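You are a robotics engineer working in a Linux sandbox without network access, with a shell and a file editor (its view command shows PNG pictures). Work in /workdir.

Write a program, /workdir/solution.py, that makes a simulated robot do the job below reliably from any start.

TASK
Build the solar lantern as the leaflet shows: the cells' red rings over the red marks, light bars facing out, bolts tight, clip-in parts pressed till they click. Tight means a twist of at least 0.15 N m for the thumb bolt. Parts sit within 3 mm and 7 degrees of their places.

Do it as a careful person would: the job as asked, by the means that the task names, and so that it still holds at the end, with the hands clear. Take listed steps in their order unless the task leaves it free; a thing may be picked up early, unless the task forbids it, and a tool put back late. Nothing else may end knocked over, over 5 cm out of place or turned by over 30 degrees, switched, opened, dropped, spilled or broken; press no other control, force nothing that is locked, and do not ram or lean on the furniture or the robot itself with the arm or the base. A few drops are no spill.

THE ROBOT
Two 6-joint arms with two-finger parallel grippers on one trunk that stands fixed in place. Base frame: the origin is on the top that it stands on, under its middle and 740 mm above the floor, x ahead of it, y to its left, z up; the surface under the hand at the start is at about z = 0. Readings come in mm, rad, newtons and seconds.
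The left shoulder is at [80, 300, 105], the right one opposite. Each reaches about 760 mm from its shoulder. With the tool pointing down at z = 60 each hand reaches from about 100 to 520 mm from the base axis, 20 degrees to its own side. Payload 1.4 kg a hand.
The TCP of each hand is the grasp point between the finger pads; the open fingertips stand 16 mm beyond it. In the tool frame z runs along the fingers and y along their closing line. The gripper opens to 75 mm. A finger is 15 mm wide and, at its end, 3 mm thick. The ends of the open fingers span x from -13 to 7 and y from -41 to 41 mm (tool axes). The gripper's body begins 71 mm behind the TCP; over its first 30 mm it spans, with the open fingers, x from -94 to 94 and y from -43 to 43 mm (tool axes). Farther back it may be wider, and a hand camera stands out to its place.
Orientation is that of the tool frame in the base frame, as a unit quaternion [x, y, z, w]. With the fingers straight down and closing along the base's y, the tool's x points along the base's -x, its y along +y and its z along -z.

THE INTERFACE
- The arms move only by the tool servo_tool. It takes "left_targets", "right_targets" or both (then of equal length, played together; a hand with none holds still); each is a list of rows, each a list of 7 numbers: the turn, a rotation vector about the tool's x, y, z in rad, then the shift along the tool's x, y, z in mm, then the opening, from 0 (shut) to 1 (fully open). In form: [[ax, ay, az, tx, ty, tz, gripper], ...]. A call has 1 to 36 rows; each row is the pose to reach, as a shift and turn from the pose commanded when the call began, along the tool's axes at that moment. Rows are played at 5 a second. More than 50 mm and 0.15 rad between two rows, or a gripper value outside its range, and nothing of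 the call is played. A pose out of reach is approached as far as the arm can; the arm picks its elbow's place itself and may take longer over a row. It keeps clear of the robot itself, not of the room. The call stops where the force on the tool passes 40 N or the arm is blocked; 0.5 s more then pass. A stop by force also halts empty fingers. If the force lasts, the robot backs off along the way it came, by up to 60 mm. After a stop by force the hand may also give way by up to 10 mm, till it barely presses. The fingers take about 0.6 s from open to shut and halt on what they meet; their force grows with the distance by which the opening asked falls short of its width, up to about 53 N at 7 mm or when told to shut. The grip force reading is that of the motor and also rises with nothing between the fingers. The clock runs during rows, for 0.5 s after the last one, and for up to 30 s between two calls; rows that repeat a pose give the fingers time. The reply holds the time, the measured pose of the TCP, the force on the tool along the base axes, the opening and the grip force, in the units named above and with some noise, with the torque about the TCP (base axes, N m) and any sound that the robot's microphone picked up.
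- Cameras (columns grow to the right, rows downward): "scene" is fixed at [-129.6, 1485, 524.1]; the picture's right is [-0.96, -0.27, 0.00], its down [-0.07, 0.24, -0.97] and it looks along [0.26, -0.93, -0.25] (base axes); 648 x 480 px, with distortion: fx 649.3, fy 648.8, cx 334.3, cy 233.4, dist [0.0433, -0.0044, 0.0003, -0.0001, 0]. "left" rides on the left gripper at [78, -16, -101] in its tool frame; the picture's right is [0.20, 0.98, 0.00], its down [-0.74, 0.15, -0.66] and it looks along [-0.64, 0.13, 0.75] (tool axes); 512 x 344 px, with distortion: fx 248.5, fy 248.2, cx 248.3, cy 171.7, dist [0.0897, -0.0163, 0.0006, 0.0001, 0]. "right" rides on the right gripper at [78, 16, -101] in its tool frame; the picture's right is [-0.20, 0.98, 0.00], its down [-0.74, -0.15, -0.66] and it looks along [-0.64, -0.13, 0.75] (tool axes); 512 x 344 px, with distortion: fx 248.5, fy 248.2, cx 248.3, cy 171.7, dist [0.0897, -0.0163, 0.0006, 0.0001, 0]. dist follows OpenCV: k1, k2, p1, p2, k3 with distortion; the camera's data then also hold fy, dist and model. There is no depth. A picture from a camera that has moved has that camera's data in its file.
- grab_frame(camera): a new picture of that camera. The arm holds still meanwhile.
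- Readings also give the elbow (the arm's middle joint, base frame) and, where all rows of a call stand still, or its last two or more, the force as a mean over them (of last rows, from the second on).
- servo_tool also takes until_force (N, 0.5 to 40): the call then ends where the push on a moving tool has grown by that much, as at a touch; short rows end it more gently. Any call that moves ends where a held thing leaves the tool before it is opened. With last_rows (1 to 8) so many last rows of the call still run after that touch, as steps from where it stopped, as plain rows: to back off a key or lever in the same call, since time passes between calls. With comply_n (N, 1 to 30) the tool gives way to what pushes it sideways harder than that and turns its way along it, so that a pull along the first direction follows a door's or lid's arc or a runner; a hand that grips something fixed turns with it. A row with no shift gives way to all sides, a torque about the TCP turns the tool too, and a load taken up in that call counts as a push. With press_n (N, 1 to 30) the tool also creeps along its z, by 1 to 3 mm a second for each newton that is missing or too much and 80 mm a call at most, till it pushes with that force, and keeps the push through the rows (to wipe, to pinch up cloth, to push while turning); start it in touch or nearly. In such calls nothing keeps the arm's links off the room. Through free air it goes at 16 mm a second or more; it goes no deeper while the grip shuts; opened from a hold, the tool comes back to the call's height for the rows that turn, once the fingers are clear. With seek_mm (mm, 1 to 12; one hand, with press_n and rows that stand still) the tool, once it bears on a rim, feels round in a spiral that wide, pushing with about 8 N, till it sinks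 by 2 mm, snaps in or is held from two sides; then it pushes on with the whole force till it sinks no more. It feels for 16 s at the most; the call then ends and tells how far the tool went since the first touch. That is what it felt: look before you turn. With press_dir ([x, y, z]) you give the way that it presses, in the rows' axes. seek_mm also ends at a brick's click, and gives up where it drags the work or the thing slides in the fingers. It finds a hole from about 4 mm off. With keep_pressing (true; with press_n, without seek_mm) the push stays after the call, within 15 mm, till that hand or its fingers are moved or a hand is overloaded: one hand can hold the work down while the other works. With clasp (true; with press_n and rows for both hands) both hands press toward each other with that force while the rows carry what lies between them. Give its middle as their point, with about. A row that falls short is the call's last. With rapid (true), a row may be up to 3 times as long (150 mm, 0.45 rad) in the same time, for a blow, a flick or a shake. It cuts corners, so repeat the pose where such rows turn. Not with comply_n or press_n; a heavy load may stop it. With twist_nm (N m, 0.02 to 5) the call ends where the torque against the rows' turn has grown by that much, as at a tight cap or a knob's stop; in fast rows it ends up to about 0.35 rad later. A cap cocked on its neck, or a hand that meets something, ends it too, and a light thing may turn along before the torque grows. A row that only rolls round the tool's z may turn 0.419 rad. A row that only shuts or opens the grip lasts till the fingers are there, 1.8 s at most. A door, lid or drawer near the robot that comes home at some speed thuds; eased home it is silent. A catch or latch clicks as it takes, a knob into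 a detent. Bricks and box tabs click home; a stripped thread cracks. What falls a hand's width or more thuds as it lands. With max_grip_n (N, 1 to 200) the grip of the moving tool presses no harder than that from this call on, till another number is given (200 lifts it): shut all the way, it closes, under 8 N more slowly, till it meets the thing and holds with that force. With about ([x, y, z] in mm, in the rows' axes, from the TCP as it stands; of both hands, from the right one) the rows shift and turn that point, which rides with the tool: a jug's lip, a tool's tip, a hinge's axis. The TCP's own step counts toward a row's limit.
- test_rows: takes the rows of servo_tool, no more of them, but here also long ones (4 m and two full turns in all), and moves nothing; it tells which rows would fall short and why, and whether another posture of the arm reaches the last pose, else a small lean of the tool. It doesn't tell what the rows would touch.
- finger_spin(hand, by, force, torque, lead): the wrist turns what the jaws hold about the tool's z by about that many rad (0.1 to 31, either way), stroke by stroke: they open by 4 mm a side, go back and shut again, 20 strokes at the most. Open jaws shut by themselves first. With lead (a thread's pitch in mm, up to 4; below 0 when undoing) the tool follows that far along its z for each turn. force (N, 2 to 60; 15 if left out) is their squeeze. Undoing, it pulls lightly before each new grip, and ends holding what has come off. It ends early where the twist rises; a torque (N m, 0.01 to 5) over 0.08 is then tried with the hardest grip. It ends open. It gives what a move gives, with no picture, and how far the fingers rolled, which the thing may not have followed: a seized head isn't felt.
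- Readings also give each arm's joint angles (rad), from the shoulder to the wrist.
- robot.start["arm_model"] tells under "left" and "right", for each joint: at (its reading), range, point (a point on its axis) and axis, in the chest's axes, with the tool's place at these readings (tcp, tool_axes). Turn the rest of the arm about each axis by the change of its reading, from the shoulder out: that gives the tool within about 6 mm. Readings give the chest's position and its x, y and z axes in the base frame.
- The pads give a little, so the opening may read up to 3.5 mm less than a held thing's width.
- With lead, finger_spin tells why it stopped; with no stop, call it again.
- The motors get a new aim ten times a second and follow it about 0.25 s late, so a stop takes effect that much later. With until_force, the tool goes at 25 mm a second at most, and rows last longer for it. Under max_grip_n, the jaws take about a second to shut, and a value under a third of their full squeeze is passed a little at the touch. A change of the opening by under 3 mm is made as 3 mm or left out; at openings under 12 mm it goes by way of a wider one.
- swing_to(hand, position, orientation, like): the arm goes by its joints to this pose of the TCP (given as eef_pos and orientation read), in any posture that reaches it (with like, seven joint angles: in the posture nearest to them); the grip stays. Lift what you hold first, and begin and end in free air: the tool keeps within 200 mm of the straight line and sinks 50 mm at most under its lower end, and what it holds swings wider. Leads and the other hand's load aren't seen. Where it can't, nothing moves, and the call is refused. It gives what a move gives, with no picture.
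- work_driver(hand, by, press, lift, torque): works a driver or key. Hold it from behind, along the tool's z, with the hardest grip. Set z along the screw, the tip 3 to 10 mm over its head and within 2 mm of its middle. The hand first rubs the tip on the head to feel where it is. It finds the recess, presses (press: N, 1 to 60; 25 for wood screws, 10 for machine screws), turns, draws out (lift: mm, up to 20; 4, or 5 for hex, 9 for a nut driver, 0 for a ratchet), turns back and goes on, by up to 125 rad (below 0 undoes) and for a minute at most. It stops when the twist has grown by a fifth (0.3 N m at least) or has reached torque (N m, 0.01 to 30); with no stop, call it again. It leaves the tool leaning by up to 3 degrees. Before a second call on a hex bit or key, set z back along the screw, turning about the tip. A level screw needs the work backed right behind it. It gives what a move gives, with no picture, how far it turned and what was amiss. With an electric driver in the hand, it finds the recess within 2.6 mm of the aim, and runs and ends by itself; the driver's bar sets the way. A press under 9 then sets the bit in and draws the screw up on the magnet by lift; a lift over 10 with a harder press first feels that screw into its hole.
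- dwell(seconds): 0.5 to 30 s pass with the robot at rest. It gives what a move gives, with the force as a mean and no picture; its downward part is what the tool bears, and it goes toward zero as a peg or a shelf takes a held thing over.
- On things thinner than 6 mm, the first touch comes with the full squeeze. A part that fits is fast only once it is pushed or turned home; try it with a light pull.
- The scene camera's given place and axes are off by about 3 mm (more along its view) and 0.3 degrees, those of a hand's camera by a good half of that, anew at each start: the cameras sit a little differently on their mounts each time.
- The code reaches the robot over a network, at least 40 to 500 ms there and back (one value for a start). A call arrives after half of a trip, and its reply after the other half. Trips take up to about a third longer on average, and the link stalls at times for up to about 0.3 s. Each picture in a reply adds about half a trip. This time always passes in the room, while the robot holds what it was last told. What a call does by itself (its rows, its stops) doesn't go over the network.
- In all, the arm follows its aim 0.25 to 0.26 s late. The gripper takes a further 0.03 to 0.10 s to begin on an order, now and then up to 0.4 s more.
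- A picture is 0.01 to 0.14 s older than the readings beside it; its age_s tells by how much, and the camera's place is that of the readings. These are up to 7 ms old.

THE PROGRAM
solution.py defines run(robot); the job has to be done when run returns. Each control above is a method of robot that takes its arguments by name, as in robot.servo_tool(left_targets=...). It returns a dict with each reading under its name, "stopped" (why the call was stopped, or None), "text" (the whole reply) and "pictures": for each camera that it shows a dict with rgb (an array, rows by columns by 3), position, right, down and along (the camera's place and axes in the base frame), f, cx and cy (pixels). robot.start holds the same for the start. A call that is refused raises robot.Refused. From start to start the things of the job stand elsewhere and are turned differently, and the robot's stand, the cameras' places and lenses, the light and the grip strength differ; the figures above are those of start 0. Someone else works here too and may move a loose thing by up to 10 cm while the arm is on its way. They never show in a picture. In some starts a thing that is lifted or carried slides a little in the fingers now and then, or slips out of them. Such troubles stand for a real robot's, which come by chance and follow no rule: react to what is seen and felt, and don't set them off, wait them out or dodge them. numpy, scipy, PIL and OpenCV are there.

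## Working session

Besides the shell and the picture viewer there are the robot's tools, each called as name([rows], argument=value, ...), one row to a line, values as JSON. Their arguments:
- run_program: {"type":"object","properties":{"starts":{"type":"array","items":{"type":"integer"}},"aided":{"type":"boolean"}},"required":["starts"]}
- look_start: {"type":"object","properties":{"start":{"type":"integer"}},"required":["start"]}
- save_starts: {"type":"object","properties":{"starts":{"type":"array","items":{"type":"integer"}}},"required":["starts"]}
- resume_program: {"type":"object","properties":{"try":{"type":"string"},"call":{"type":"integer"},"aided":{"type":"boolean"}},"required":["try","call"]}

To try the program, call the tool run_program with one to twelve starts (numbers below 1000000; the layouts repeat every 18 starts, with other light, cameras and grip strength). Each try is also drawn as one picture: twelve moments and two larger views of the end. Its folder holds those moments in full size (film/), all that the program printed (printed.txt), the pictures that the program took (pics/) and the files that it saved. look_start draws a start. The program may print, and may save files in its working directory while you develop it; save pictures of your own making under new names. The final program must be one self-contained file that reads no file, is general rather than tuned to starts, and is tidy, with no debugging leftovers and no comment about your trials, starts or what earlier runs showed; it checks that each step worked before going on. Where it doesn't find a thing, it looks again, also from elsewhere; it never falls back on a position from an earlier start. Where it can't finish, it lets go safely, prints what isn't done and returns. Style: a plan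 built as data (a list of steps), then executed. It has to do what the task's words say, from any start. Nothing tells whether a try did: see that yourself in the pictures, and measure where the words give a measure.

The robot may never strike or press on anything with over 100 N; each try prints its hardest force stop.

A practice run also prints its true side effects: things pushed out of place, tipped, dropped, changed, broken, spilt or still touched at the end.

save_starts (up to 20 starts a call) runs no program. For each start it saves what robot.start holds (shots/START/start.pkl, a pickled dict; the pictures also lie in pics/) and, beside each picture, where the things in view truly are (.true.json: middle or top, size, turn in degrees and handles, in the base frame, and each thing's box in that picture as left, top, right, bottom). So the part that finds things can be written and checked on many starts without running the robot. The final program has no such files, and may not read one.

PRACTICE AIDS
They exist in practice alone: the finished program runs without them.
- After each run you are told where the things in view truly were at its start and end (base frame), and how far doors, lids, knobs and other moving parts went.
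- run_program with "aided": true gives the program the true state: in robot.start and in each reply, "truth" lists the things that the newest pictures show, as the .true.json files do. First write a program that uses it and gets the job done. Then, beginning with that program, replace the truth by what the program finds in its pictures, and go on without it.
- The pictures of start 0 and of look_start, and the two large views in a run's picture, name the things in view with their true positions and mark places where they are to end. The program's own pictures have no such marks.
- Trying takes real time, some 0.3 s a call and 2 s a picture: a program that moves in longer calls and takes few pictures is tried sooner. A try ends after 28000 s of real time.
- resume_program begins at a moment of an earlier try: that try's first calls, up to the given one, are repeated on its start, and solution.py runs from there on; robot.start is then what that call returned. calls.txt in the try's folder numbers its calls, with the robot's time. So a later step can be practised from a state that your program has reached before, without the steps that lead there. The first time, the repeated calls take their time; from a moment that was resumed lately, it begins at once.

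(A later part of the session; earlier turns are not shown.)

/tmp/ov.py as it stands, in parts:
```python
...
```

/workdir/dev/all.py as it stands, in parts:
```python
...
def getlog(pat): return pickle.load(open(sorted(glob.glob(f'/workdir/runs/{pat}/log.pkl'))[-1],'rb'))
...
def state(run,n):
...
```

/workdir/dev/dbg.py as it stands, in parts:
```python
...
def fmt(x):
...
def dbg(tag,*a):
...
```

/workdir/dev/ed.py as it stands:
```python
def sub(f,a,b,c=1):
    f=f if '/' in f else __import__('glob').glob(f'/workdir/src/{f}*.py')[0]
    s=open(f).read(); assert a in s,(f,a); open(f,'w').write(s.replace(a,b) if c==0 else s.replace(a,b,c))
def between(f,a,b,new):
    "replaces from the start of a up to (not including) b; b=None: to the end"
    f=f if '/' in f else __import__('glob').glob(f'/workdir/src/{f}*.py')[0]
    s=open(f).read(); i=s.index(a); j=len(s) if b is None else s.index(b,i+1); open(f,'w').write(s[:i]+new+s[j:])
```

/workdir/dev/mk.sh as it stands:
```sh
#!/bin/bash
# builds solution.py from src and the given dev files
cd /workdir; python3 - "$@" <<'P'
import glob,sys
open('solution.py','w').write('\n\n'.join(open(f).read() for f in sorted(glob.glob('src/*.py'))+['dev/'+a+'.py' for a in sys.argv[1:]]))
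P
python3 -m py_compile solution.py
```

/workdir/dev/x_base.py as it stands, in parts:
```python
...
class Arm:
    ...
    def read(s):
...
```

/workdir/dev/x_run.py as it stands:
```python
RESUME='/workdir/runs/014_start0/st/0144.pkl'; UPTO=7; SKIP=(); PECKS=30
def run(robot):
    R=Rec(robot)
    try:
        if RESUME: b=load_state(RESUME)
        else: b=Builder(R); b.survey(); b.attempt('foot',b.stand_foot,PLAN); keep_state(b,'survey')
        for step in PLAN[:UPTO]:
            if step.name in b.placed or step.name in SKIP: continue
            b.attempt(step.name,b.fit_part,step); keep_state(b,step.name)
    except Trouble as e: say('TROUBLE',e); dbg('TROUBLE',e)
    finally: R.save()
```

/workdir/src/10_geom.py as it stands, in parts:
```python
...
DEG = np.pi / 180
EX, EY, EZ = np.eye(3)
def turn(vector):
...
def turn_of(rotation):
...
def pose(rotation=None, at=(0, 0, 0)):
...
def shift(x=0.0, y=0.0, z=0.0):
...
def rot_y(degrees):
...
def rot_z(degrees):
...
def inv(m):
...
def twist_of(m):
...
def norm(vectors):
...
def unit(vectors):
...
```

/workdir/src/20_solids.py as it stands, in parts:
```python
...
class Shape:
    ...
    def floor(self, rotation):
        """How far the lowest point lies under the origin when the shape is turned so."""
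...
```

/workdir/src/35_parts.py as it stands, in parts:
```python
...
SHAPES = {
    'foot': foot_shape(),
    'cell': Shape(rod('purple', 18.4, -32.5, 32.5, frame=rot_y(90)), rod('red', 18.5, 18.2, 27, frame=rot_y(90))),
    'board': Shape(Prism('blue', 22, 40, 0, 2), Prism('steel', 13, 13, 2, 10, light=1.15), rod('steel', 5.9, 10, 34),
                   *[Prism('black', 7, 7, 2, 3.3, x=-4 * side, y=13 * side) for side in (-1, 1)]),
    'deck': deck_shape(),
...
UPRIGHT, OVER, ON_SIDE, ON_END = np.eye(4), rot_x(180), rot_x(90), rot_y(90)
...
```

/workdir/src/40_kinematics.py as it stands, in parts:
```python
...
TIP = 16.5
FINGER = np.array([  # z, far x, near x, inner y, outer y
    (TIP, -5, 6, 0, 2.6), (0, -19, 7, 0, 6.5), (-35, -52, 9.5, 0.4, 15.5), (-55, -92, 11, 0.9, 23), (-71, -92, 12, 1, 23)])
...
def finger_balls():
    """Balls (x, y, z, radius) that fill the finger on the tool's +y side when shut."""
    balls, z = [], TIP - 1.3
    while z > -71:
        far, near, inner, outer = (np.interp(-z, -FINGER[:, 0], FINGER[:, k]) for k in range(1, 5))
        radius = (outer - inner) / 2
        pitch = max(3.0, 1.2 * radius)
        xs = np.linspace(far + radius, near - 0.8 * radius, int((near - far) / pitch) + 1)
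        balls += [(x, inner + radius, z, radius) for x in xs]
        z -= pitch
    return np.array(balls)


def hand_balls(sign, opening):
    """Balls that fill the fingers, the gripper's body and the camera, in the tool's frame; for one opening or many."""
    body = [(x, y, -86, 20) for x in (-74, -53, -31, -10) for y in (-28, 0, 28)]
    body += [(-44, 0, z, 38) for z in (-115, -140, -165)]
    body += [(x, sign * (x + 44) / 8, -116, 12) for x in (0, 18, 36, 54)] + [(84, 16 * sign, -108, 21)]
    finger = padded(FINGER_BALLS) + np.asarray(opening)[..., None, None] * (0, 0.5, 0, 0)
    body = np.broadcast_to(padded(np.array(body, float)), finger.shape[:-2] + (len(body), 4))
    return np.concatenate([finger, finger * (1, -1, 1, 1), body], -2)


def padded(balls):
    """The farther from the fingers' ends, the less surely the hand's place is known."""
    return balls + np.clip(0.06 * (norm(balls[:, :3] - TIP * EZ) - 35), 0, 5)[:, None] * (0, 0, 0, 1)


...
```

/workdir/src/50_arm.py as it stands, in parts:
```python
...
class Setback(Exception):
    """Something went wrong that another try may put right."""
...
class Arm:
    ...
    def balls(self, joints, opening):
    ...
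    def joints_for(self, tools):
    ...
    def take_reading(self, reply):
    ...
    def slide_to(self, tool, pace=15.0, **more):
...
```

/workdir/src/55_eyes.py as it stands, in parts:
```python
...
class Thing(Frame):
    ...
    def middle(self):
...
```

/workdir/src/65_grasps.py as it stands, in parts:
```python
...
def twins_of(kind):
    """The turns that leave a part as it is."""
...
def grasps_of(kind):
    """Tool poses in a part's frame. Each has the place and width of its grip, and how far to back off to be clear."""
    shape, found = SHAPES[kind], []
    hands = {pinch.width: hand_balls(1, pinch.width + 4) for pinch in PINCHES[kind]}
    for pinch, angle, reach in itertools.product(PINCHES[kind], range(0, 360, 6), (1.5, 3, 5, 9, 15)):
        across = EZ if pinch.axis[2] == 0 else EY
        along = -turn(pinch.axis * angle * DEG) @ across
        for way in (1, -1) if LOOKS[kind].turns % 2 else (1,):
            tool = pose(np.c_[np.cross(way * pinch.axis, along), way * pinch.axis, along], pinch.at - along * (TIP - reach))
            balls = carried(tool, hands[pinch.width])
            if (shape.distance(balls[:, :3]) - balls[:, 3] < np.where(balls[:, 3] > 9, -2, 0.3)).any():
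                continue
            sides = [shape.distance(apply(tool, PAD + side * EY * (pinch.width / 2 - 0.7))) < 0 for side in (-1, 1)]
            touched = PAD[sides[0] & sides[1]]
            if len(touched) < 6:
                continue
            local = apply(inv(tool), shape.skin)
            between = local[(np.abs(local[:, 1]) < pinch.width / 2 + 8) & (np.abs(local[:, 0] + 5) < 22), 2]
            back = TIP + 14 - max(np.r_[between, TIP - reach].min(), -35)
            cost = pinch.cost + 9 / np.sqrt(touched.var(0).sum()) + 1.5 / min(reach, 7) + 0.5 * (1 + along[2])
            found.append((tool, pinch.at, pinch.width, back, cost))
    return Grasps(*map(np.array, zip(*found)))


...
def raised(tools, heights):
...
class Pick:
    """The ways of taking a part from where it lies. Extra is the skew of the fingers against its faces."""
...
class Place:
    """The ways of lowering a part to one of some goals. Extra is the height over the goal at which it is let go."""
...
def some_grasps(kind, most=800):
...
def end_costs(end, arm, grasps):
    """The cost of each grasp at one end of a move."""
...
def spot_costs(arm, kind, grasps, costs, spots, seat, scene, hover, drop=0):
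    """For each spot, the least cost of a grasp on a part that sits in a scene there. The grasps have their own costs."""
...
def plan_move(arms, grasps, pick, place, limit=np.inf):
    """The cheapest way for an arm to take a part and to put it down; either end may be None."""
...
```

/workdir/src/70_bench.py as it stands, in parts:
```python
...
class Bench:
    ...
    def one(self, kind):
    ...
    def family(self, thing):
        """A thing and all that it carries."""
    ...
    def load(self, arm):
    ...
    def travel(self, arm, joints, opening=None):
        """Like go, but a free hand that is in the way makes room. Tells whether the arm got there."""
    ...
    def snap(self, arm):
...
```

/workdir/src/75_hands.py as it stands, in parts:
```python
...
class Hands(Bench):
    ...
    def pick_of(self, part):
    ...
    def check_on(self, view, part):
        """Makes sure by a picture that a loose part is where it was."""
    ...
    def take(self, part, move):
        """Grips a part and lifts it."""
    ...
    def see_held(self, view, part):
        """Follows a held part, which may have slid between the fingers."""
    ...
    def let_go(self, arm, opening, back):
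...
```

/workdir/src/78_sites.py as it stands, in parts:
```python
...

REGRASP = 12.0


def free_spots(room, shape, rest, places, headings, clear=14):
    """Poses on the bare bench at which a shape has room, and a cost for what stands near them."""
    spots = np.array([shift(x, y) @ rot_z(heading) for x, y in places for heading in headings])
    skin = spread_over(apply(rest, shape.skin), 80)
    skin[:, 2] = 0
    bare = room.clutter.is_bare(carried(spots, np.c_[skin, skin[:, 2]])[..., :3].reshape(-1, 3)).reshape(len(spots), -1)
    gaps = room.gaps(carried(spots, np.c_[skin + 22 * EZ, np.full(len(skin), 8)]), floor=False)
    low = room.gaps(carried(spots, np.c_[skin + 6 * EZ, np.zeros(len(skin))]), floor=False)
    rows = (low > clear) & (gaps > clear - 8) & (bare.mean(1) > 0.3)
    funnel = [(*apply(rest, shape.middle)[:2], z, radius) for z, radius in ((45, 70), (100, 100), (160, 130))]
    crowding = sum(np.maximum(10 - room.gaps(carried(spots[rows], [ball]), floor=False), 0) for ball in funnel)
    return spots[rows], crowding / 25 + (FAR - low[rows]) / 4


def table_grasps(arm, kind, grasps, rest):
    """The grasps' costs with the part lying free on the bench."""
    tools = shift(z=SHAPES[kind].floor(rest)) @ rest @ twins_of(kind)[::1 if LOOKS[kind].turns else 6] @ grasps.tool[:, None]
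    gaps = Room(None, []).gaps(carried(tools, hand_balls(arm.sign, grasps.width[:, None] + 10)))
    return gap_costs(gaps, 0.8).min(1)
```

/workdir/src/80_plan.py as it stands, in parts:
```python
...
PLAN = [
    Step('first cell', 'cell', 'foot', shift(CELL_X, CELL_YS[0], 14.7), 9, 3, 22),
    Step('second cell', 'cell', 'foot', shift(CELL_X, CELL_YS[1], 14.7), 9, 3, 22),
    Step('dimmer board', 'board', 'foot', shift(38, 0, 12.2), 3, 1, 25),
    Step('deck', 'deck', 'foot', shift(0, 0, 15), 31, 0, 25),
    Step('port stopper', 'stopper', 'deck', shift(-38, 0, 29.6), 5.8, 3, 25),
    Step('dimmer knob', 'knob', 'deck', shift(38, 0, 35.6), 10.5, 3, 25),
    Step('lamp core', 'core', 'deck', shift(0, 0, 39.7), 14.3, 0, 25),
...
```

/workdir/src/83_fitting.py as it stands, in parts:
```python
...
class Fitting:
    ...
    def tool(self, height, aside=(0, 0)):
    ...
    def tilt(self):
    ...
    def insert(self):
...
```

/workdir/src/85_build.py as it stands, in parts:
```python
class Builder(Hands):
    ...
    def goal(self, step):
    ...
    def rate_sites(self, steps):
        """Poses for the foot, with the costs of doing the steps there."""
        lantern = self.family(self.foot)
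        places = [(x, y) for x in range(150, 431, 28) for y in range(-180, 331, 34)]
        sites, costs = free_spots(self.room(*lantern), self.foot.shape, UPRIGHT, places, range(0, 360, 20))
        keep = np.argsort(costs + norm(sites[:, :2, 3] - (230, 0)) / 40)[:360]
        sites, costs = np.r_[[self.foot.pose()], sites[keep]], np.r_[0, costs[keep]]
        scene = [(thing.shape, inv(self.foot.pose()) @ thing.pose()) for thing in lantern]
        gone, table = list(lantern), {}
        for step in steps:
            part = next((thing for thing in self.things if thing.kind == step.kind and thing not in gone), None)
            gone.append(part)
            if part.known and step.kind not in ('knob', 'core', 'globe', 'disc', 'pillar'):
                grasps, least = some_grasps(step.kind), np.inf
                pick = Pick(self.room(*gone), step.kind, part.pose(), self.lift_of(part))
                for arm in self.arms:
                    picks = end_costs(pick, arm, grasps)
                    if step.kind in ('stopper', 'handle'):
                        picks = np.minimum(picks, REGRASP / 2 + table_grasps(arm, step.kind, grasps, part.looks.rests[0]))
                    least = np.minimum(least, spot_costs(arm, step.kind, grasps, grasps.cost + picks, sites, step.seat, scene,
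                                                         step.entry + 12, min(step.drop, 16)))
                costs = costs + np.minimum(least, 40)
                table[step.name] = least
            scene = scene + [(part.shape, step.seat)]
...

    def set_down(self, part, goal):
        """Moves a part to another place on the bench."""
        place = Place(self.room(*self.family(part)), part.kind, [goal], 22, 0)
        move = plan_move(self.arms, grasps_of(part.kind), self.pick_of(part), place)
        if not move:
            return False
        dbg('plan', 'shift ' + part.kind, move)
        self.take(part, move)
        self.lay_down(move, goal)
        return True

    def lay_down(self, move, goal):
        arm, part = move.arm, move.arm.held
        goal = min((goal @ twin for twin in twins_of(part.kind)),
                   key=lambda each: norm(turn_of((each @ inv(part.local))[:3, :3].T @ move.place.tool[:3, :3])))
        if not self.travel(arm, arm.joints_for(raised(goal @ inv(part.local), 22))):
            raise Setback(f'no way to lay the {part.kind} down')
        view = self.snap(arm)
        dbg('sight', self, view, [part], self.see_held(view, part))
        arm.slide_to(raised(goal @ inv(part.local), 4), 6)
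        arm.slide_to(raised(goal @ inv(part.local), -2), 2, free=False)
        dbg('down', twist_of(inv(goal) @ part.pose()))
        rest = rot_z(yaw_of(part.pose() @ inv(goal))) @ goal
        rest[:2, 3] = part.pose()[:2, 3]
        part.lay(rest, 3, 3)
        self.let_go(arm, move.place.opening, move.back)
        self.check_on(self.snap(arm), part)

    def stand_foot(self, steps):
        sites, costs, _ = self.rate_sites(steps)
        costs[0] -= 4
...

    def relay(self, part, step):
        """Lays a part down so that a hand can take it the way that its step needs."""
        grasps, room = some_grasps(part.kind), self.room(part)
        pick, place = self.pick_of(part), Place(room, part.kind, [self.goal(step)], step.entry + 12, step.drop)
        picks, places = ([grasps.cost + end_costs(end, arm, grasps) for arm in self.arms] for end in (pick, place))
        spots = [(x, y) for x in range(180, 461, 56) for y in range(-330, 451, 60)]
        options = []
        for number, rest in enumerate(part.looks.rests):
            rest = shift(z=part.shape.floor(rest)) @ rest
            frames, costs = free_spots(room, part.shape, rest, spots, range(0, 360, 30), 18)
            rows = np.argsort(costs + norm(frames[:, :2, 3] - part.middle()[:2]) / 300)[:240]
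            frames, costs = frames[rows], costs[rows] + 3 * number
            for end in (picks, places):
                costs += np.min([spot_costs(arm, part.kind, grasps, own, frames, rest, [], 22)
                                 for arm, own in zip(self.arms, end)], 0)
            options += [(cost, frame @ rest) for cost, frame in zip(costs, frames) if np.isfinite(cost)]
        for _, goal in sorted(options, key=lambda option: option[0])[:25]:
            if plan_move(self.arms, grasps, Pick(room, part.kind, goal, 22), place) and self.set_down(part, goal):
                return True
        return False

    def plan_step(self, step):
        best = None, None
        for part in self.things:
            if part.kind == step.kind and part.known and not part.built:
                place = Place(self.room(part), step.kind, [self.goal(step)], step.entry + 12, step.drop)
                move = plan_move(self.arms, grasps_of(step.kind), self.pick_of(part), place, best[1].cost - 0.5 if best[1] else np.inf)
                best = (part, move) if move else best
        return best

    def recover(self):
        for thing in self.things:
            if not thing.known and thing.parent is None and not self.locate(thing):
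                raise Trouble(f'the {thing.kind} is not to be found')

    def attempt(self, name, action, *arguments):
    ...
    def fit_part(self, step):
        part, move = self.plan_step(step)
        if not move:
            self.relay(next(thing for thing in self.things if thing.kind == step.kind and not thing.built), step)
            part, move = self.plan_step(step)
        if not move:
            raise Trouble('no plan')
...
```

View /tmp/a.png

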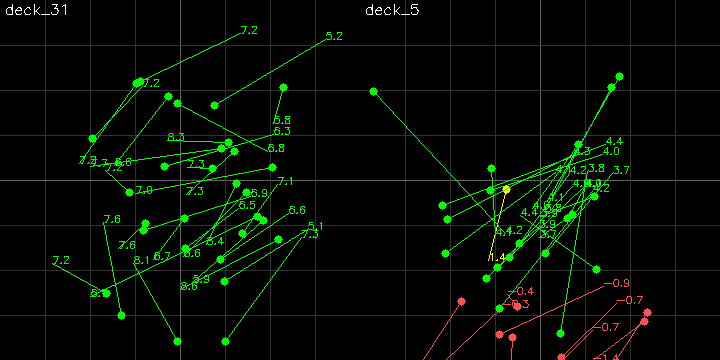

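```bash
cd /workdir; cat > /tmp/t.py <<'P'
exec(open('/workdir/dev/all.py').read())
r=np.load('runs/015_start0/peck_deck_31.npy')
print('hover err',(r[:,2:4]-r[:,:2]).mean(0),(r[:,2:4]-r[:,:2]).std(0),r[:,4].mean(),r[:,4].std())
print('low err',(r[:,5:7]-r[:,:2]).mean(0),(r[:,5:7]-r[:,:2]).std(0),r[:,7].mean(),r[:,7].std())
b=state('015',354); log=getlog('015*'); L,R=b.arms; print(L.lag/DEG)
for n in range(18,48):
    name,kw,x=log[n]
    if name!='servo_tool': continue
    q0=L.joints; L.take_reading(x); print(n,len(kw['left_targets']),(L.joints-q0)/DEG, np.array(kw['left_targets'][-1][3:6]), x['left_contact_force'])
P
python3 /tmp/t.py; cat dev/x_land.py
```

```text
hover err [ 0.17 -0.17] [0.94 0.78] 33.7722514312049 1.2797565844452745
low err [-0.02 -0.14] [0.91 0.9 ] 23.997112440810163 0.8258989943298477
[[ 0.18  0.7   0.34  0.52  0.3   0.35]
 [-0.36 -0.95 -0.87 -0.29 -0.53 -0.6 ]]
18 3 [-0.16  1.89  1.23 -2.5  -0.38 -0.13] [-1.43  3.3  -7.6 ] [1.3, -3.1, 0.5]
19 2 [ 0.32 -0.07 -0.1   0.28  0.01  0.39] [-2.82 -3.66 -5.11] [-1.0, 2.0, -2.0]
20 7 [-0.3   0.29  1.67 -2.11 -0.02 -0.1 ] [ 4.72  3.57 21.4 ] [0.1, 0.1, 1.4]
21 6 [ 0.51 -0.14 -1.15  1.59 -0.01  0.33] [ -4.05  -6.74 -21.73] [-0.1, 1.0, -1.7]
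22 2 [-0.03 -0.15 -0.83  0.73  0.03  0.18] [-0.09  0.12 -3.15] [2.0, -1.1, -1.1]
23 7 [ 0.14 -0.22  2.86 -2.7   0.12 -0.14] [ 2.98  0.09 17.04] [1.2, -1.9, -0.2]
24 6 [-0.76  0.13 -2.34  2.47 -0.22 -0.68] [ -0.59   6.7  -14.12] [-1.9, 0.2, -2.2]
25 7 [-0.35 -0.14  1.9  -2.16  0.02 -0.26] [ 3.28  2.12 13.91] [1.4, -1.4, 0.0]
26 5 [ 0.37  0.01 -1.82  2.01  0.05  0.27] [ -3.79  -5.26 -13.35] [-0.1, 0.7, -2.2]
27 2 [ 0.05 -0.1   0.32 -0.41 -0.01  0.02] [ 1.89 -1.06  3.66] [3.1, -2.4, 1.4]
28 6 [ 0.14  0.02  2.32 -2.28  0.02  0.11] [ 2.11  0.49 17.56] [0.6, -1.1, 0.8]
29 6 [-0.36 -0.02 -1.85  1.96  0.   -0.11] [ -1.44   5.2  -20.8 ] [-1.2, -0.2, -2.6]
30 2 [ 0.27 -0.17 -0.08  0.45 -0.01  0.12] [-0.45 -4.35 -2.45] [0.3, 0.8, -1.5]
31 6 [-0.3   0.05  1.9  -2.25  0.01 -0.13] [ 4.41  3.78 23.1 ] [-0.3, -0.8, 0.4]
32 6 [ 0.46  1.12 -3.51  2.89  0.01  0.27] [ -7.25  -5.39 -13.25] [-2.1, 3.4, -2.1]
33 2 [ 0.2  -0.13 -0.08 -0.29 -0.01  0.37] [-4.07  0.35 -6.64] [1.0, -0.6, -0.1]
34 6 [-0.36 -0.11  2.19 -2.21  0.01 -0.23] [ 6.37  3.95 11.94] [2.0, -2.5, 0.2]
35 6 [ 0.23 -0.02 -1.63  1.88  0.01 -0.18] [ -3.39  -3.26 -13.37] [-0.3, 0.6, -1.7]
36 2 [ 0.01 -0.12 -0.17  0.29 -0.01  0.  ] [-0.27 -0.31 -2.44] [0.3, 1.2, -1.4]
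37 6 [-0.22  0.08  1.73 -1.96  0.1   0.27] [ 4.98  3.06 22.51] [0.1, -0.8, 0.5]
38 6 [ 0.25 -0.07 -1.53  1.81 -0.3  -0.21] [ -3.94  -5.41 -21.03] [-0.1, -0.2, -1.5]
39 2 [-0.25  0.01 -0.51  0.45  0.13 -0.07] [ 1.31  5.55 -2.07] [-0.1, 0.3, -1.8]
40 7 [ 0.27 -0.13  2.18 -2.26 -0.    0.39] [ 1.96 -4.31 16.19] [1.5, -1.2, -0.7]
41 5 [-0.55  0.02 -1.7   1.96  0.01 -0.49] [ -0.5    6.3  -14.85] [-1.0, -0.3, -2.2]
42 2 [ 0.32 -0.27  0.35  0.23  0.15 -0.22] [ 4.93 -4.87  3.72] [-0.4, 0.6, -1.0]
43 7 [-0.3   0.28  1.54 -2.2  -0.4   0.32] [-2.01  1.35 17.88] [0.9, 0.6, -0.2]
44 6 [ 0.4  -0.55 -1.    1.6   0.2   0.08] [ -2.7   -3.81 -21.42] [0.1, 0.0, -2.0]
45 2 [ 0.11  0.04 -0.58  0.37  0.04  0.11] [-0.55 -0.26 -1.03] [-1.5, 1.1, -1.9]
46 7 [ 0.16 -0.02  2.58 -2.75  0.07  0.09] [ 4.15 -0.98 22.46] [1.1, -0.1, -0.9]
47 6 [ 0.04 -0.   -2.67  2.91 -0.08  0.01] [ -3.69  -0.53 -21.9 ] [-1.8, 1.3, -1.0]
def run(robot):
    R=Rec(robot); B=Belief(); a=Arm(R,B,'left'); a.anchor(); rng=np.random.default_rng(0)
    err=lambda T:(a.hand.pose()[:3,3]-T[:3,3])
    try:
        for lean,z in((0,100),(30,190)):
            T=a.base@rot_z(-20)@shift(340,0,z)@rot_y(-lean)@rot_z(30)@DOWN
            a.follow(a.joint_line([a.joints,a.joints_for(shift(z=15)@T)]),0)
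            print('lean',lean,'slide',end=' ')
            for k in range(3):
                a.slide_to(shift(z=15)@T); a.slide_to(T,5); print(err(T).round(1),end=' ')
            print()
            q=a.joints_for(T); up=a.joints_for(shift(z=10)@T)-q
            for name,size,rows in(('A',0.8,(1,1,.5,0,0)),('B',0.8,(1,1,0,0)),('C',1.5,(1,1,.7,.4,.2,.1,0,0)),('D',0,(1,1,.5,0,0))):
                way=np.where(np.abs(up)>0.2*DEG,np.sign(up),1)*(size>0)+np.sign(up)*(size==0)*(np.abs(up)>0.2*DEG)
                off=way*np.maximum(np.abs(up),size*DEG); aim=q-way*FRICTION_LAG; print(name,end=' ')
                for k in range(5):
                    a.play([aim+(off+2*way*FRICTION_LAG)*r for r in rows[:2]]+[aim+off*r for r in rows[2:]]); print(err(T).round(1),end=' '); aim=aim+(q-a.joints)*(1 if k<2 else .6)
                print('lag',((a.aim-a.joints)/DEG).round(2))
                for dz in (2,4,6):
                    a.play([a.aim+(a.joints_for(shift(z=-2)@T)-q)]*2); print('   dz',dz,err(shift(z=-dz)@T).round(1),end='')
                print()
    finally: R.save()
```

```bash
cd /workdir; python3 - <<'P'
import sys; sys.path.insert(0,'dev')
from ed import *
sub('40','''        z -= pitch
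    return np.array(balls)
''','''        z -= pitch
    for z in (-12, -24, -35, -45, -55, -66):
        far, near, inner, outer = (np.interp(-z, -FINGER[:, 0], FINGER[:, k]) for k in range(1, 5))
        balls += [(far, inner + 1, z, 1), (far, outer, z, 1), (near, outer, z, 1)]
    return np.array(balls)
''')
sub('40','''    body += [(-44, 0, z, 38)''','''    body += [(x, y, z, 1) for x in (-94, 10) for y in (-43, 0, 43) for z in (-71, -101)]
    body += [(-44, 0, z, 38)''')
sub('40','np.clip(0.06 * (norm(balls[:, :3] - TIP * EZ) - 35), 0, 5)','np.clip(0.035 * (norm(balls[:, :3] - TIP * EZ) - 35), 0, 4)')
sub('65','np.where(balls[:, 3] > 9, -2, 0.3)','np.where(balls[:, 3] > 15, 2, 0.5)')
P
cat > /tmp/t.py <<'P'
exec(open('/workdir/dev/all.py').read())
b=state('015',354); step=PLAN[4]; part=b.one('stopper'); G=some_grasps('stopper'); print(len(G.cost))
room=b.room(part); pick,place=b.pick_of(part),Place(room,'stopper',[b.goal(step)],step.entry+12,step.drop)
for arm in b.arms:
    for e,nm in((pick,'pick'),(place,'place')):
        c=end_costs(e,arm,G); print(arm.side,nm,np.isfinite(c).sum(),[(int(G.width[k]),int(np.degrees(np.arccos(-G.tool[k,2,2]))),round(c[k],1)) for k in np.argsort(c)[:8]])
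t=table_grasps(b.arms[0],'stopper',G,ON_END); c=np.minimum(*[end_costs(place,a,G) for a in b.arms])
print([(int(G.width[k]),int(np.degrees(np.arccos(-G.tool[k,2,2]))),round(c[k],1),round(t[k],1)) for k in np.argsort(c+t)[:8]])
P
python3 /tmp/t.py
```

```text
600
left pick 14 [(20, 84, np.float64(1.6)), (20, 78, np.float64(1.6)), (20, 90, np.float64(1.8)), (20, 72, np.float64(1.9)), (20, 84, np.float64(1.9)), (20, 90, np.float64(2.0)), (20, 78, np.float64(2.1)), (20, 72, np.float64(2.7))]
left place 72 [(20, 0, np.float64(1.2)), (20, 6, np.float64(1.4)), (20, 12, np.float64(1.6)), (20, 6, np.float64(2.0)), (20, 0, np.float64(2.1)), (20, 18, np.float64(2.1)), (20, 6, np.float64(2.3)), (20, 23, np.float64(2.4))]
right pick 16 [(20, 90, np.float64(0.9)), (20, 84, np.float64(1.0)), (20, 96, np.float64(1.0)), (20, 78, np.float64(1.1)), (20, 90, np.float64(1.2)), (20, 72, np.float64(1.3)), (20, 96, np.float64(1.3)), (20, 84, np.float64(1.3))]
right place 58 [(20, 0, np.float64(1.3)), (20, 6, np.float64(1.4)), (20, 6, np.float64(1.4)), (20, 11, np.float64(1.7)), (20, 12, np.float64(1.7)), (20, 18, np.float64(2.1)), (20, 18, np.float64(2.1)), (20, 0, np.float64(2.1))]
[(20, 54, np.float64(4.7), np.float64(1.4)), (20, 24, np.float64(3.3), np.float64(inf)), (12, 156, np.float64(inf), np.float64(inf)), (12, 168, np.float64(inf), np.float64(inf)), (12, 126, np.float64(inf), np.float64(inf)), (12, 0, np.float64(4.4), np.float64(inf)), (12, 18, np.float64(inf), np.float64(inf)), (20, 23, np.float64(inf), np.float64(inf))]
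```

```bash
cd /workdir; python3 - <<'P'
import sys; sys.path.insert(0,'dev')
from ed import *
between('85','    def set_down(self','    def stand_foot','''    def set_down(self, part, goal):
        """Moves a part to another place on the bench."""
        place = Place(self.room(*self.family(part)), part.kind, [goal], 22, 0)
        move = plan_move(self.arms, grasps_of(part.kind), self.pick_of(part), place)
        if not move:
            return False
        dbg('plan', 'shift ' + part.kind, move)
        self.take(part, move)
        self.lay_down(move, goal)
        return True

    def lay_down(self, move, goal):
        arm, part = move.arm, move.arm.held
        goal = min((goal @ twin for twin in twins_of(part.kind)),
                   key=lambda each: norm(turn_of((each @ inv(part.local))[:3, :3].T @ move.place.tool[:3, :3])))
        if not self.travel(arm, arm.joints_for(raised(goal @ inv(part.local), 22))):
            raise Setback(f'no way to lay the {part.kind} down')
        view = self.snap(arm)
        dbg('sight', self, view, [part], self.see_held(view, part))
        arm.slide_to(raised(goal @ inv(part.local), 4), 6)
        arm.slide_to(raised(goal @ inv(part.local), -1.5), 2, free=False)
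        dbg('down', twist_of(inv(goal) @ part.pose()))
        part.lay(settled(part.shape, part.pose()), 2, 3)
        self.let_go(arm, move.place.opening, move.back)
        self.check_on(self.snap(arm), part)

''')
between('85','    def relay(self','    def plan_step','''    def relay(self, part, step):
        """Lays a part down elsewhere or on another face, so that a hand can take it the way that its step needs."""
        grasps, room = some_grasps(part.kind), self.room(part)
        pick, place = self.pick_of(part), Place(room, part.kind, [self.goal(step)], step.entry + 12, step.drop)
        picks, places = (np.array([grasps.cost + end_costs(end, arm, grasps) for arm in self.arms]) for end in (pick, place))
        lays = [lying(part.shape, way) for way in LAYS.get(part.kind, part.looks.rests[:1])]
        if any(self.set_down(part, goal) for goal in self.waystations(part, grasps, lays, picks, places, place)):
            return True
        onward = np.full(len(grasps.cost), np.inf)
        for lay in lays:
            last = table_grasps(self.arms[0], part.kind, grasps, settled(part.shape, lay)) + places.min(0)
            onward = np.minimum(onward, table_grasps(self.arms[0], part.kind, grasps, lay) + last.min())
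        now = settled(part.shape, rot_z(-heading_of(part.pose())) @ pose(part.pose()[:3, :3]))
        onward[np.isfinite(picks).any(0)] = np.inf
        return any(self.set_down(part, goal) for goal in self.waystations(part, grasps, [now], picks, [grasps.cost + onward] * 2))

    def waystations(self, part, grasps, lays, picks, places, place=None):
        """Poses on the bench that suit both the grasps that bring a part and those that take it on, the best first."""
        room, options = self.room(part), []
        spots = [(x, y) for x in range(180, 461, 56) for y in range(-330, 451, 60)]
        for number, lay in enumerate(lays):
            frames, costs = free_spots(room, part.shape, lay, spots, range(0, 360, 30), 18)
            rows = np.argsort(costs + norm(frames[:, :2, 3] - part.middle()[:2]) / 300)[:360]
            frames, costs = frames[rows], costs[rows] + number
            for end, way in ((picks, lay), (places, settled(part.shape, lay))):
                costs += np.min([spot_costs(arm, part.kind, grasps, own, frames, way, [], 22)
                                 for arm, own in zip(self.arms, end)], 0)
            options += [(cost, frame @ lay) for cost, frame in zip(costs, frames) if np.isfinite(cost)]
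        for _, goal in sorted(options, key=lambda option: option[0])[:40]:
            pick = Pick(room, part.kind, settled(part.shape, goal), 22)
            onward = grasps._replace(cost=np.min(places, 0))
            if plan_move(self.arms, onward, pick, place):
                yield goal

''')
sub('78','''def free_spots(''','''def lying(shape, way):
    """A shape's pose when it is turned in some way and touches the bench."""
    return shift(z=shape.floor(way)) @ way


def settled(shape, place):
    """The pose that a shape comes to when it is let go on the bench with a small tilt."""
    up = place[2, :3]
    face = np.eye(3)[np.argmax(np.abs(up))] * np.sign(up[np.argmax(np.abs(up))])
    out = place @ pose(turn(unit(np.cross(face, up)) * np.arccos(min(1.0, face @ up))))
    out[2, 3] = shape.floor(out)
    return out


def free_spots(''')
sub('78','''    tools = shift(z=SHAPES[kind].floor(rest)) @ rest @ twins_of''','''    tools = rest @ twins_of''')
sub('78','''REGRASP = 12.0
''','''REGRASP = 12.0
LAYS = {'stopper': [UPRIGHT, rot_y(5), rot_y(9)]}  # how a part is let go on the bench, if not as it usually lies
''')
sub('85','''        now = settled(part.shape, rot_z(-heading_of(part.pose())) @ pose(part.pose()[:3, :3]))
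''','''        now = settled(part.shape, pose(part.pose()[:3, :3]))
''')
sub('85','''                    if step.kind in ('stopper', 'handle'):
                        picks = np.minimum(picks, REGRASP / 2 + table_grasps(arm, step.kind, grasps, part.looks.rests[0]))
''','''                    if step.kind in ('stopper', 'handle'):
                        rest = lying(part.shape, LAYS.get(step.kind, part.looks.rests)[0])
                        picks = np.minimum(picks, REGRASP / 2 + table_grasps(arm, step.kind, grasps, rest))
''')
sub('85','''        part, move = self.plan_step(step)
        if not move:
            self.relay(next(thing for thing in self.things if thing.kind == step.kind and not thing.built), step)
            part, move = self.plan_step(step)
''','''        part, move = self.plan_step(step)
        for _ in range(3):
            if not move and self.relay(next(thing for thing in self.things if thing.kind == step.kind and not thing.built), step):
                part, move = self.plan_step(step)
''')
sub('80',"shift(-38, 0, 29.6), 5.8, 3, 25","shift(-38, 0, 29.6), 5.8, 0, 25")
sub('80',"shift(38, 0, 35.6), 10.5, 3, 25","shift(38, 0, 35.6), 10.5, 0, 25")
P
cat > /tmp/t.py <<'P'
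exec(open('/workdir/dev/all.py').read())
b=state('015',354); step=PLAN[4]; part=b.one('stopper')
def fake(part,goal):
    place = Place(b.room(*b.family(part)), part.kind, [goal], 22, 0)
    move = plan_move(b.arms, grasps_of(part.kind), b.pick_of(part), place)
    if move: print(fmt(move),goal[:3,3],goal[2,:3]); part.local=settled(part.shape,goal)
    return bool(move)
b.set_down=fake
for k in range(3):
    t=time.time(); p,m=b.plan_step(step)
    if m: print('final',fmt(m)); break
    print(b.relay(part,step),time.time()-t)
P
python3 /tmp/t.py
```

```text
left c6.5 w20 | lean 0 x0 o38 c2.0 | lean 0 x0 o32 c1.1 [404. 390.   6.] [-1. -0.  0.]
True 5.466059923171997
left c7.6 w20 | lean 36 x0 o38 c1.9 | lean 49 x0 o32 c1.9 [404.   330.     0.24] [-0.09  0.    1.  ]
True 5.546695709228516
final left c5.3 w20 | lean 0 x0 o38 c0.6 | lean 0 x0 o32 c1.2
```

```bash
cd /workdir; tail -2 runs/015_start0/calls.txt; sed -i "s#RESUME='[^']*'; UPTO=[0-9]*#RESUME='/workdir/runs/015_start0/st/0354.pkl'; UPTO=8#" dev/x_run.py; dev/mk.sh dbg x_run
```

```text
353 618.2 s grab_frame
354 618.5 s grab_frame
```

resume_program(try="015_start0", call=354, aided=true)

```text
start 0: the program ran to its end; ended at 1499 s after 519 calls; force stops 0; side effects: none; picture: runs/016_start0/film.png
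truly, at the start (base frame, mm): lantern foot middle [282.0, 14.0, 10.0], turned 174.0 degrees; dimmer board middle [207.0, 176.0, 37.0], turned -122.0 degrees; lantern deck middle [415.0, 238.0, 20.0], turned -84.0 degrees; lamp core middle [410.0, 117.0, 19.0], turned -119.0 degrees; light bar middle [373.0, -101.0, 29.0], turned -95.0 degrees; light bar middle [369.0, -143.0, 29.0], turned -95.0 degrees; light bar middle [365.0, -185.0, 29.0], turned -95.0 degrees; light bar middle [361.0, -227.0, 29.0], turned -95.0 degrees; mirror disc middle [206.0, -87.0, 9.0], turned -91.0 degrees; lantern pillar middle [452.0, -160.0, 54.0], turned -83.0 degrees; lantern pillar middle [459.0, -208.0, 54.0], turned -83.0 degrees; lantern roof middle [501.0, 213.0, 8.0], turned -92.0 degrees; lantern cell middle [235.0, 248.0, 16.0], turned -122.0 degrees; lantern cell middle [265.0, 229.0, 16.0], turned 58.0 degrees; port stopper middle [264.0, -134.0, 6.0], turned 24.0 degrees; thumb bolt middle [466.0, -258.0, 74.0], turned -82.0 degrees
truly, at the end (base frame, mm): lantern foot middle [338.0, 29.0, 10.0], turned -58.0 degrees; lantern deck middle [338.0, 29.0, 35.0], turned -58.0 degrees; lamp core middle [338.0, 28.0, 59.0], turned -147.0 degrees; light bar middle [329.0, 22.0, 70.0], turned -57.0 degrees; light bar middle [369.0, -143.0, 29.0], turned -95.0 degrees; lantern globe middle [196.0, -213.0, 37.0], turned -172.0 degrees; mirror disc middle [206.0, -87.0, 9.0], turned -91.0 degrees; lantern pillar middle [452.0, -160.0, 54.0], turned -83.0 degrees; lantern roof middle [501.0, 213.0, 8.0], turned -92.0 degrees; dimmer knob middle [358.0, -3.0, 45.0], turned -12.0 degrees; port stopper middle [318.0, 61.0, 37.0], turned 122.0 degrees; wide solar panel middle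 [306.0, 204.0, 22.0], turned -122.0 degrees; lantern handle middle [446.0, -59.0, 7.0], turned -97.0 degrees; lantern parts holder middle [246.0, 180.0, 10.0], turned -122.0 degrees; light bar holder middle [367.0, -164.0, 9.0], turned -95.0 degrees; lantern leaflet middle [648.0, -9.0, 133.0], turned -90.0 degrees
```

```bash
cd /workdir; cut -c1-170 runs/016_start0/dbg.txt; python3 dev/pecks.py 016; cp /tmp/a.png /tmp/b.png; python3 dev/ov.py 016 0 999 6 280 only=after; python3 -c "
import cv2,numpy as np
a=cv2.imread('/tmp/a.png');b=cv2.imread('/tmp/b.png');b=cv2.copyMakeBorder(b,0,0,0,a.shape[1]-b.shape[1],0);cv2.imwrite('/tmp/a.png',np.vstack([b,a]))"
```

```text
354 plan shift stopper left c6.5 w20 | lean 0 x0 o38 c2.0 | lean 0 x0 o32 c1.1
357 pre l [0.83] [0.  0.1 0.1 0.2 0.1 0. ]
360 at [-1.2 -0.2 -0.4 -0.1 -0.   0. ]
361 width 19.00 20
363 held l 0.76 10.36 [ 1.6  0.4  0.8  0.5 -2.6  0.4]
365 sight l 0.60
367 down [-0.4  0.6  0.4  0.   0.   0. ]
371 pre l [0.84] [ 0.  -0.2 -0.2  0.   0.1 -0. ]
371 plan shift stopper left c7.7 w20 | lean 36 x0 o38 c1.9 | lean 49 x0 o32 c1.9
373 pre l [0.82] [-0.   0.3  0.8  0.3  0.  -0. ]
378 at [-0.7  1.1 -2.2 -0.3 -0.   0.2]
379 width 18.80 20
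381 held l 0.82 5.53 [-0.2 -0.2  2.  -0.2 -1.   0.2]
383 sight l 0.61
385 down [-0.8  1.9  1.   0.  -0.   0. ]
389 pre l [0.66] [ 0.4  0.2  0.   0.  -0.   2.6]
389 plan port stopper left c5.3 w20 | lean 0 x0 o38 c0.6 | lean 0 x0 o32 c1.2
391 pre l [0.78] [-1.1 -0.8 -0.   0.  -0.  -0.6]
396 at [-1.2 -1.  -0.5  0.2 -0.3 -0.1]
397 width 19.00 20
399 held l 0.75 3.86 [-0.1  0.2 -0.   0.4  1.7 -0.6]
403 sight r [0.87 0.60] 0.57 9.34 [-0.2  0.8 19.9] [0.3 0.3 0.2]
403 sight l [0.48 0.78] 0.84 15.76 [-0.2  0.3 19.2] [ 1.1  0.5 -0.2]
406 sight r [0.86 0.58] None 15.76 [ 0.3 -0.   7.1] [0.2 0.4 0.6]
406 sight l [0.72 0.74] 0.80 4.80 [-1.3 -0.2  7.1] [1.1 0.9 0.2]
497 peck [ 1.5  0.1 10.2] [-0.7 -0.6  2.3]
498 home [0.7 0.6 2.3]
499 pushed [-0.4 -0.2 -0.6] [ 1.9 -2.7 13.7]
500 let off [-1.  -0.8  0. ] [-1.3  0.5  4. ]
501 # heard: snap
501 pushed [-0.2 -0.6 -1.9] [ 0.4 -0.9 17.2]
502 let off [ 0.4  0.  -1.1] [-2.5  2.3  2. ]
503 pushed [-2.1 -0.5 -2. ] [ 0.3  0.  26.7]
504 let off [-0.7 -0.7 -0.3] [-0.5  1.2  4.2]
504 pressed [-0.7 -0.9  0.9]
509 after l [0.59 0.77] 0.87 [0.2 0.3 0.2 0.5 0.7 0.3]
509 after r [0.85 0.61] 0.71 [ 0.2  0.2  0.8  0.5 -1.   1. ]
509 STATE port stopper t=361
509 plan dimmer knob right c4.8 w15 | lean 6 x0 o33 c1.0 | lean 6 x0 o27 c1.1
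511 pre r [0.81] [-0.9  0.2  0.  -0.1  0.  -4.4]
516 at [ 0.5 -5.3 -0.8  1.5 -0.2 -0.2]
517 width 15.10 15.40
519 held r 0.81 6.71 [-0.1 -1.9  1.2  0.9  0.6 -0.1]
524 sight l [0.65 0.76] 0.83 17.55 [ 0.8 -0.1 31.1] [ 3.   0.7 -0.7]
524 sight r [0.47 0.66] 0.67 8.76 [ 0.3  0.7 31.1] [ 3.7  0.8 -0.7]
527 sight l [0.58 0.72] 0.72 38.64 [ 5.2 -4.1 18. ] [-9.1 -6.1  0.2]
527 sight r [0.40 0.62] 0.55 18.31 [ 6.8 -6.3 17.6] [-10.   -6.6  -0.3]
617 peck [ 0.8 -2.4 13.2] [ 2.1 -3.2  4.8]
618 home [ 2.3 -3.5  3.6]
619 pushed [-0.3 -0.6 -1.9] [-0.5  0.6 11. ]
620 let off [ 0.4 -0.3  0.6] [2.  2.9 3.6]
621 pushed [-0.9 -0.7 -3.6] [-0.4 -0.  14.1]
622 let off [-0.6  0.1 -0.2] [2.9 1.8 3.8]
623 pushed [-2.  -1.4 -5.9] [-1.8 -0.9 23. ]
624 let off [ 0.1 -0.5 -1.2] [-0.7  0.6  6.3]
624 pressed [ 2.2 -4.3  2.8]
629 after r [0.48 0.61] 0.82 [ 0.1 -0.   1.5 -5.3  0.7  0. ]
629 after l [0.81 0.74] 0.66 [ 0.1 -0.6  2.2 -5.5  0.3  0.1]
629 STATE dimmer knob t=503
629 plan lamp core left c2.4 w29 | lean 12 x0 o47 c0.6 | lean 12 x0 o41 c0.6
632 pre l [0.86] [-0.3 -1.5  0.   0.  -0.  -0.3]
637 at [-0.3 -1.4 -1.   0.2 -0.   0.1]
638 width 28.70 29.40
640 held l 0.85 0.29 [-0.9 -0.1 -0.7 -0.1  0.4 -0.3]
644 sight r [0.81 0.70] 0.77 25.41 [-1.8 -0.9 23.8] [-0.2 -0.3  0.4]
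644 sight l [None 0.85] 0.66 28.91 [-1.   0.1 22.4] [-0.1 -0.  -0.1]
647 sight r [0.83 0.68] 0.74 2.67 [-0.5  0.1 16.1] [0.3 0.1 0.2]
647 sight l [None 0.86] 0.72 3.50 [-0.4 -0.2 15.7] [ 0.2  0.2 -0.3]
737 peck [-0.2 -0.1 18.5] [1.4 1.2 6.6]
738 home [-0.  -0.9  1. ]
739 pushed [ 0.3  0.4 -0.7] [ 0.   0.1 11. ]
740 let off [0.3 0.2 0.1] [ 0.7 -1.1  2.4]
741 pushed [-0.4  0.6 -1.1] [-0.9  1.2 16.4]
742 let off [-0.3 -0.4  0. ] [ 1.2 -0.8  3.6]
743 pushed [-2.   2.5 -4. ] [-0.4 -0.1 25.6]
744 let off [-0.3  0.2 -0.4] [-1.6  0.6  4.1]
744 pressed [-0.3 -0.9  0.6]
749 after l [None 0.82] 0.78 [ 0.7 -0.2  1.1 -0.1 -0.5  0. ]
749 after r [0.72 0.68] 0.80 [ 0.5 -0.3  1.1 -0.3 -0.3  0.2]
749 STATE lamp core t=650
749 plan light bar 1 right c4.0 w12 | lean 18 x0 o30 c0.6 | lean 18 x8 o24 c1.7
752 pre r [0.90 0.50] [ 0.5  0.7  0.1 -0.1  0.  -0.5]
757 at [ 0.   0.2 -0.7 -0.1 -0.1  0. ]
758 width 10.90 12
760 held r 0.38 0.96 [ 0.   0.4 -0.1  0.2  0.  -0. ]
764 sight l [0.50 0.74 0.79] 0.42 2.39 [ 1.2  0.6 48.4] [ 0.2 -0.9 -1.1]
764 sight r [0.76 0.76 0.80] 0.44 11.73 [ 3.3 -0.  47.9] [ 0.6 -1.4 -1.5]
767 sight l [0.74 0.73 0.80] 0.50 5.42 [-0.7 -0.7 35.6] [-0.5  0.4  0. ]
767 sight r [0.77 0.73 0.80] 0.46 6.03 [-0.4 -0.2 35.2] [-0.2  0.1 -0.1]
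857 peck [ 3.4 -2.1 38.8] [ 0.8 -0.5 28.7]
858 home [ 1.5 -0.9  7.8]
863 after r [0.83 0.71 0.78] 0.41 [ 0.4 -1.1  1.6  2.9 -0.3  0.4]
863 after l [0.70 0.71 0.76] 0.52 [ 0.5  0.1  0.1  0.8 -0.1  2.1]
863 poke right 0.90 10.00
868 touch [0.7 0.4 2.9]
869 pushed [-1.7 -1.7 -5.8] [-1.  -0.2 23.7]
870 let off [-0.8 -0.2 -0.6] [1.6 2.6 6.5]
873 after r [0.65 0.77 0.76] 0.54 [0.6 0.2 3.7 1.6 0.2 1.7]
873 after l [0.68 0.73 0.82] 0.58 [ 0.9  0.8  2.1  1.1 -0.7  1.3]
873 STATE light bar 1 t=794
```

View /tmp/a.png

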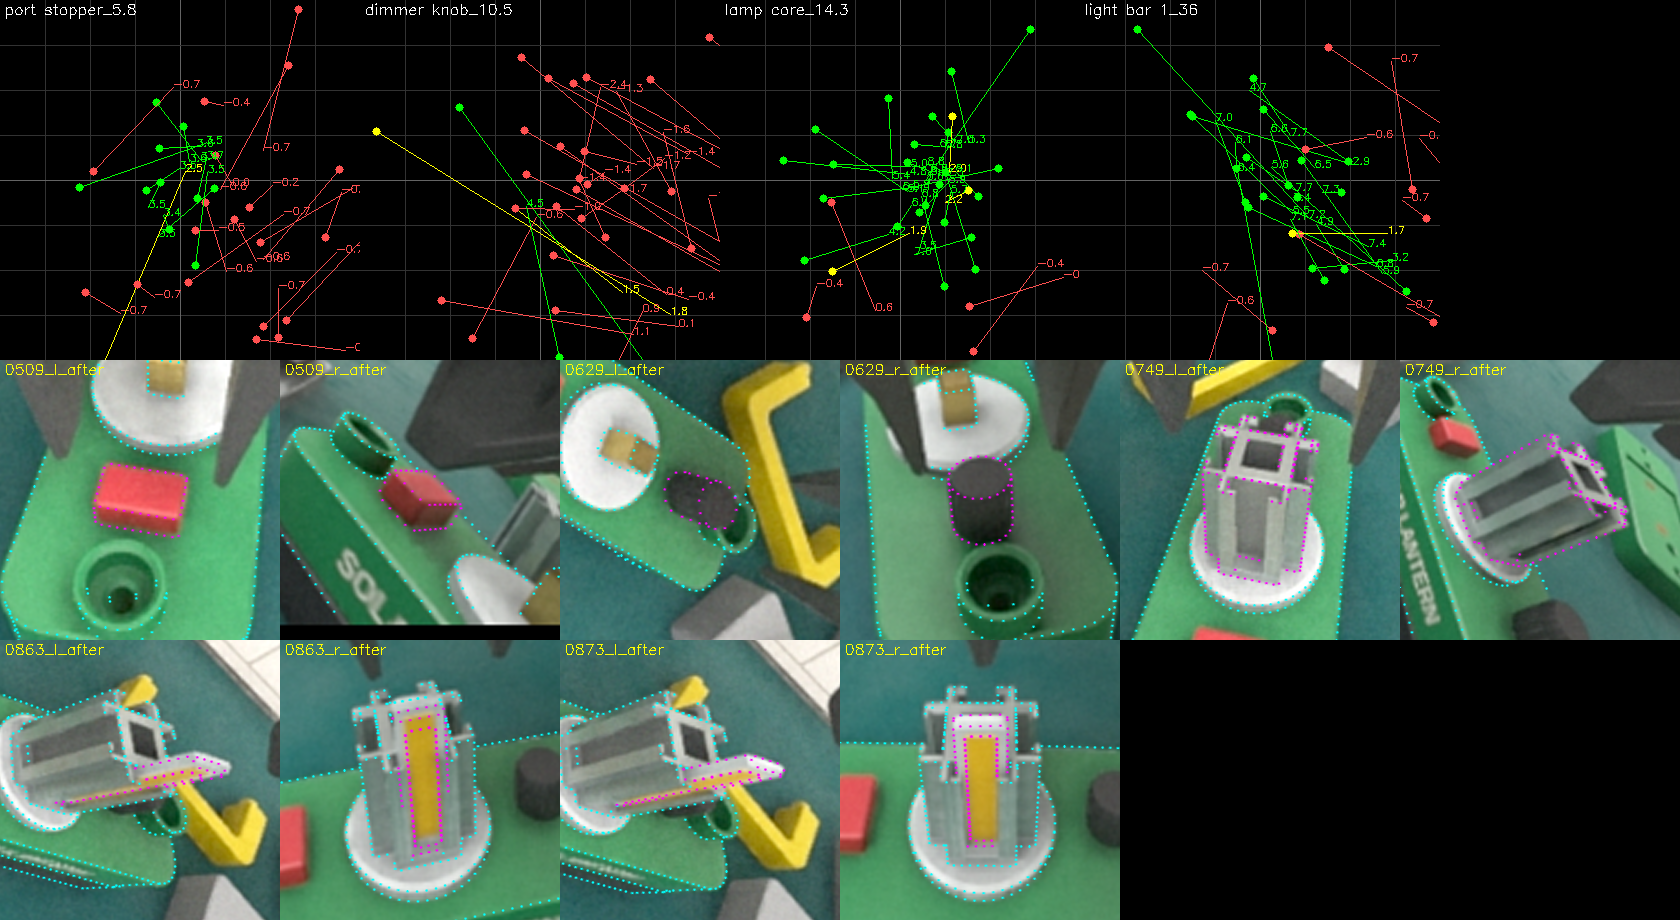

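```bash
cd /workdir
cat > /tmp/t.py <<'P'
exec(open('/workdir/dev/all.py').read())
log=getlog('016*')
for n in list(range(510,529)):
    name,kw,r=log[n-354]
    if name!='servo_tool': print(n,name,kw.get('camera')); continue
    s='left' if 'left_targets' in kw else 'right'
    print(n,s,len(kw[s+'_targets']),r[s+'_eef_pos'],r[s+'_contact_force'],r[s+'_torque'],r[s+'_joint angles'])
P
python3 /tmp/t.py; python3 dev/ov.py 016 510 530 3 540 full
```

```text
510 right 15 [143.8, 40.7, 49.2] [-0.3, -2.6, 0.1] [-0.02, -0.03, 0.02] [1.339, 0.358, 0.0, 1.689, 0.942, 1.573, -0.061]
511 grab_frame right
512 right 4 [142.0, 43.0, 43.8] [-0.7, -2.6, -0.9] [0.01, 0.02, 0.07] [1.332, 0.387, 0.0, 1.672, 0.949, 1.567, 0.017]
513 right 4 [142.5, 43.3, 29.8] [0.2, 0.5, 1.7] [-0.07, 0.0, 0.02] [1.332, 0.403, 0.0, 1.705, 0.901, 1.567, 0.016]
514 right 2 [142.1, 42.9, 28.0] [0.2, -0.2, 0.9] [-0.05, -0.02, -0.04] [1.328, 0.403, 0.0, 1.714, 0.89, 1.557, 0.016]
515 right 2 [140.7, 43.6, 28.2] [0.0, -1.6, 0.1] [0.04, -0.05, -0.03] [1.33, 0.403, 0.0, 1.712, 0.89, 1.555, 0.012]
516 right 4 [146.6, 42.5, 24.4] [-0.2, 0.5, 1.7] [-0.02, 0.03, -0.03] [1.328, 0.407, 0.0, 1.723, 0.874, 1.583, 0.007]
517 right 4 [146.8, 42.1, 22.9] [0.0, -0.1, 0.8] [0.0, 0.04, 0.0] [1.328, 0.412, 0.0, 1.723, 0.874, 1.585, 0.007]
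518 right 5 [146.9, 40.9, 42.0] [-0.7, 0.6, -1.4] [0.02, 0.02, 0.03] [1.326, 0.393, 0.0, 1.672, 0.951, 1.585, 0.009]
519 grab_frame right
520 left 16 [239.0, 387.8, 195.2] [1.6, -0.5, 1.1] [0.03, -0.01, 0.02] [-0.435, -0.34, 0.0, 1.813, 1.367, 1.609, 0.047]
521 right 11 [355.9, -1.4, 87.4] [-2.8, -2.9, -2.0] [0.02, -0.07, -0.02] [0.836, 0.578, 0.0, 1.21, 1.281, 1.44, -1.243]
522 left 13 [264.7, 132.2, 96.4] [1.3, 0.6, 1.3] [0.07, 0.06, -0.01] [0.138, -0.026, 0.0, 2.238, 0.895, 0.838, 0.953]
523 grab_frame left
524 grab_frame right
525 right 8 [359.1, -2.3, 72.6] [2.8, 1.6, 1.2] [0.01, 0.06, -0.01] [0.86, 0.618, 0.0, 1.213, 1.269, 1.52, -1.229]
526 grab_frame left
527 grab_frame right
528 right 23 [356.5, -0.0, 69.8] [2.2, 3.1, 0.0] [-0.07, 0.0, -0.04] [0.789, 0.564, 0.0, 1.297, 1.196, 1.316, -1.293]
```

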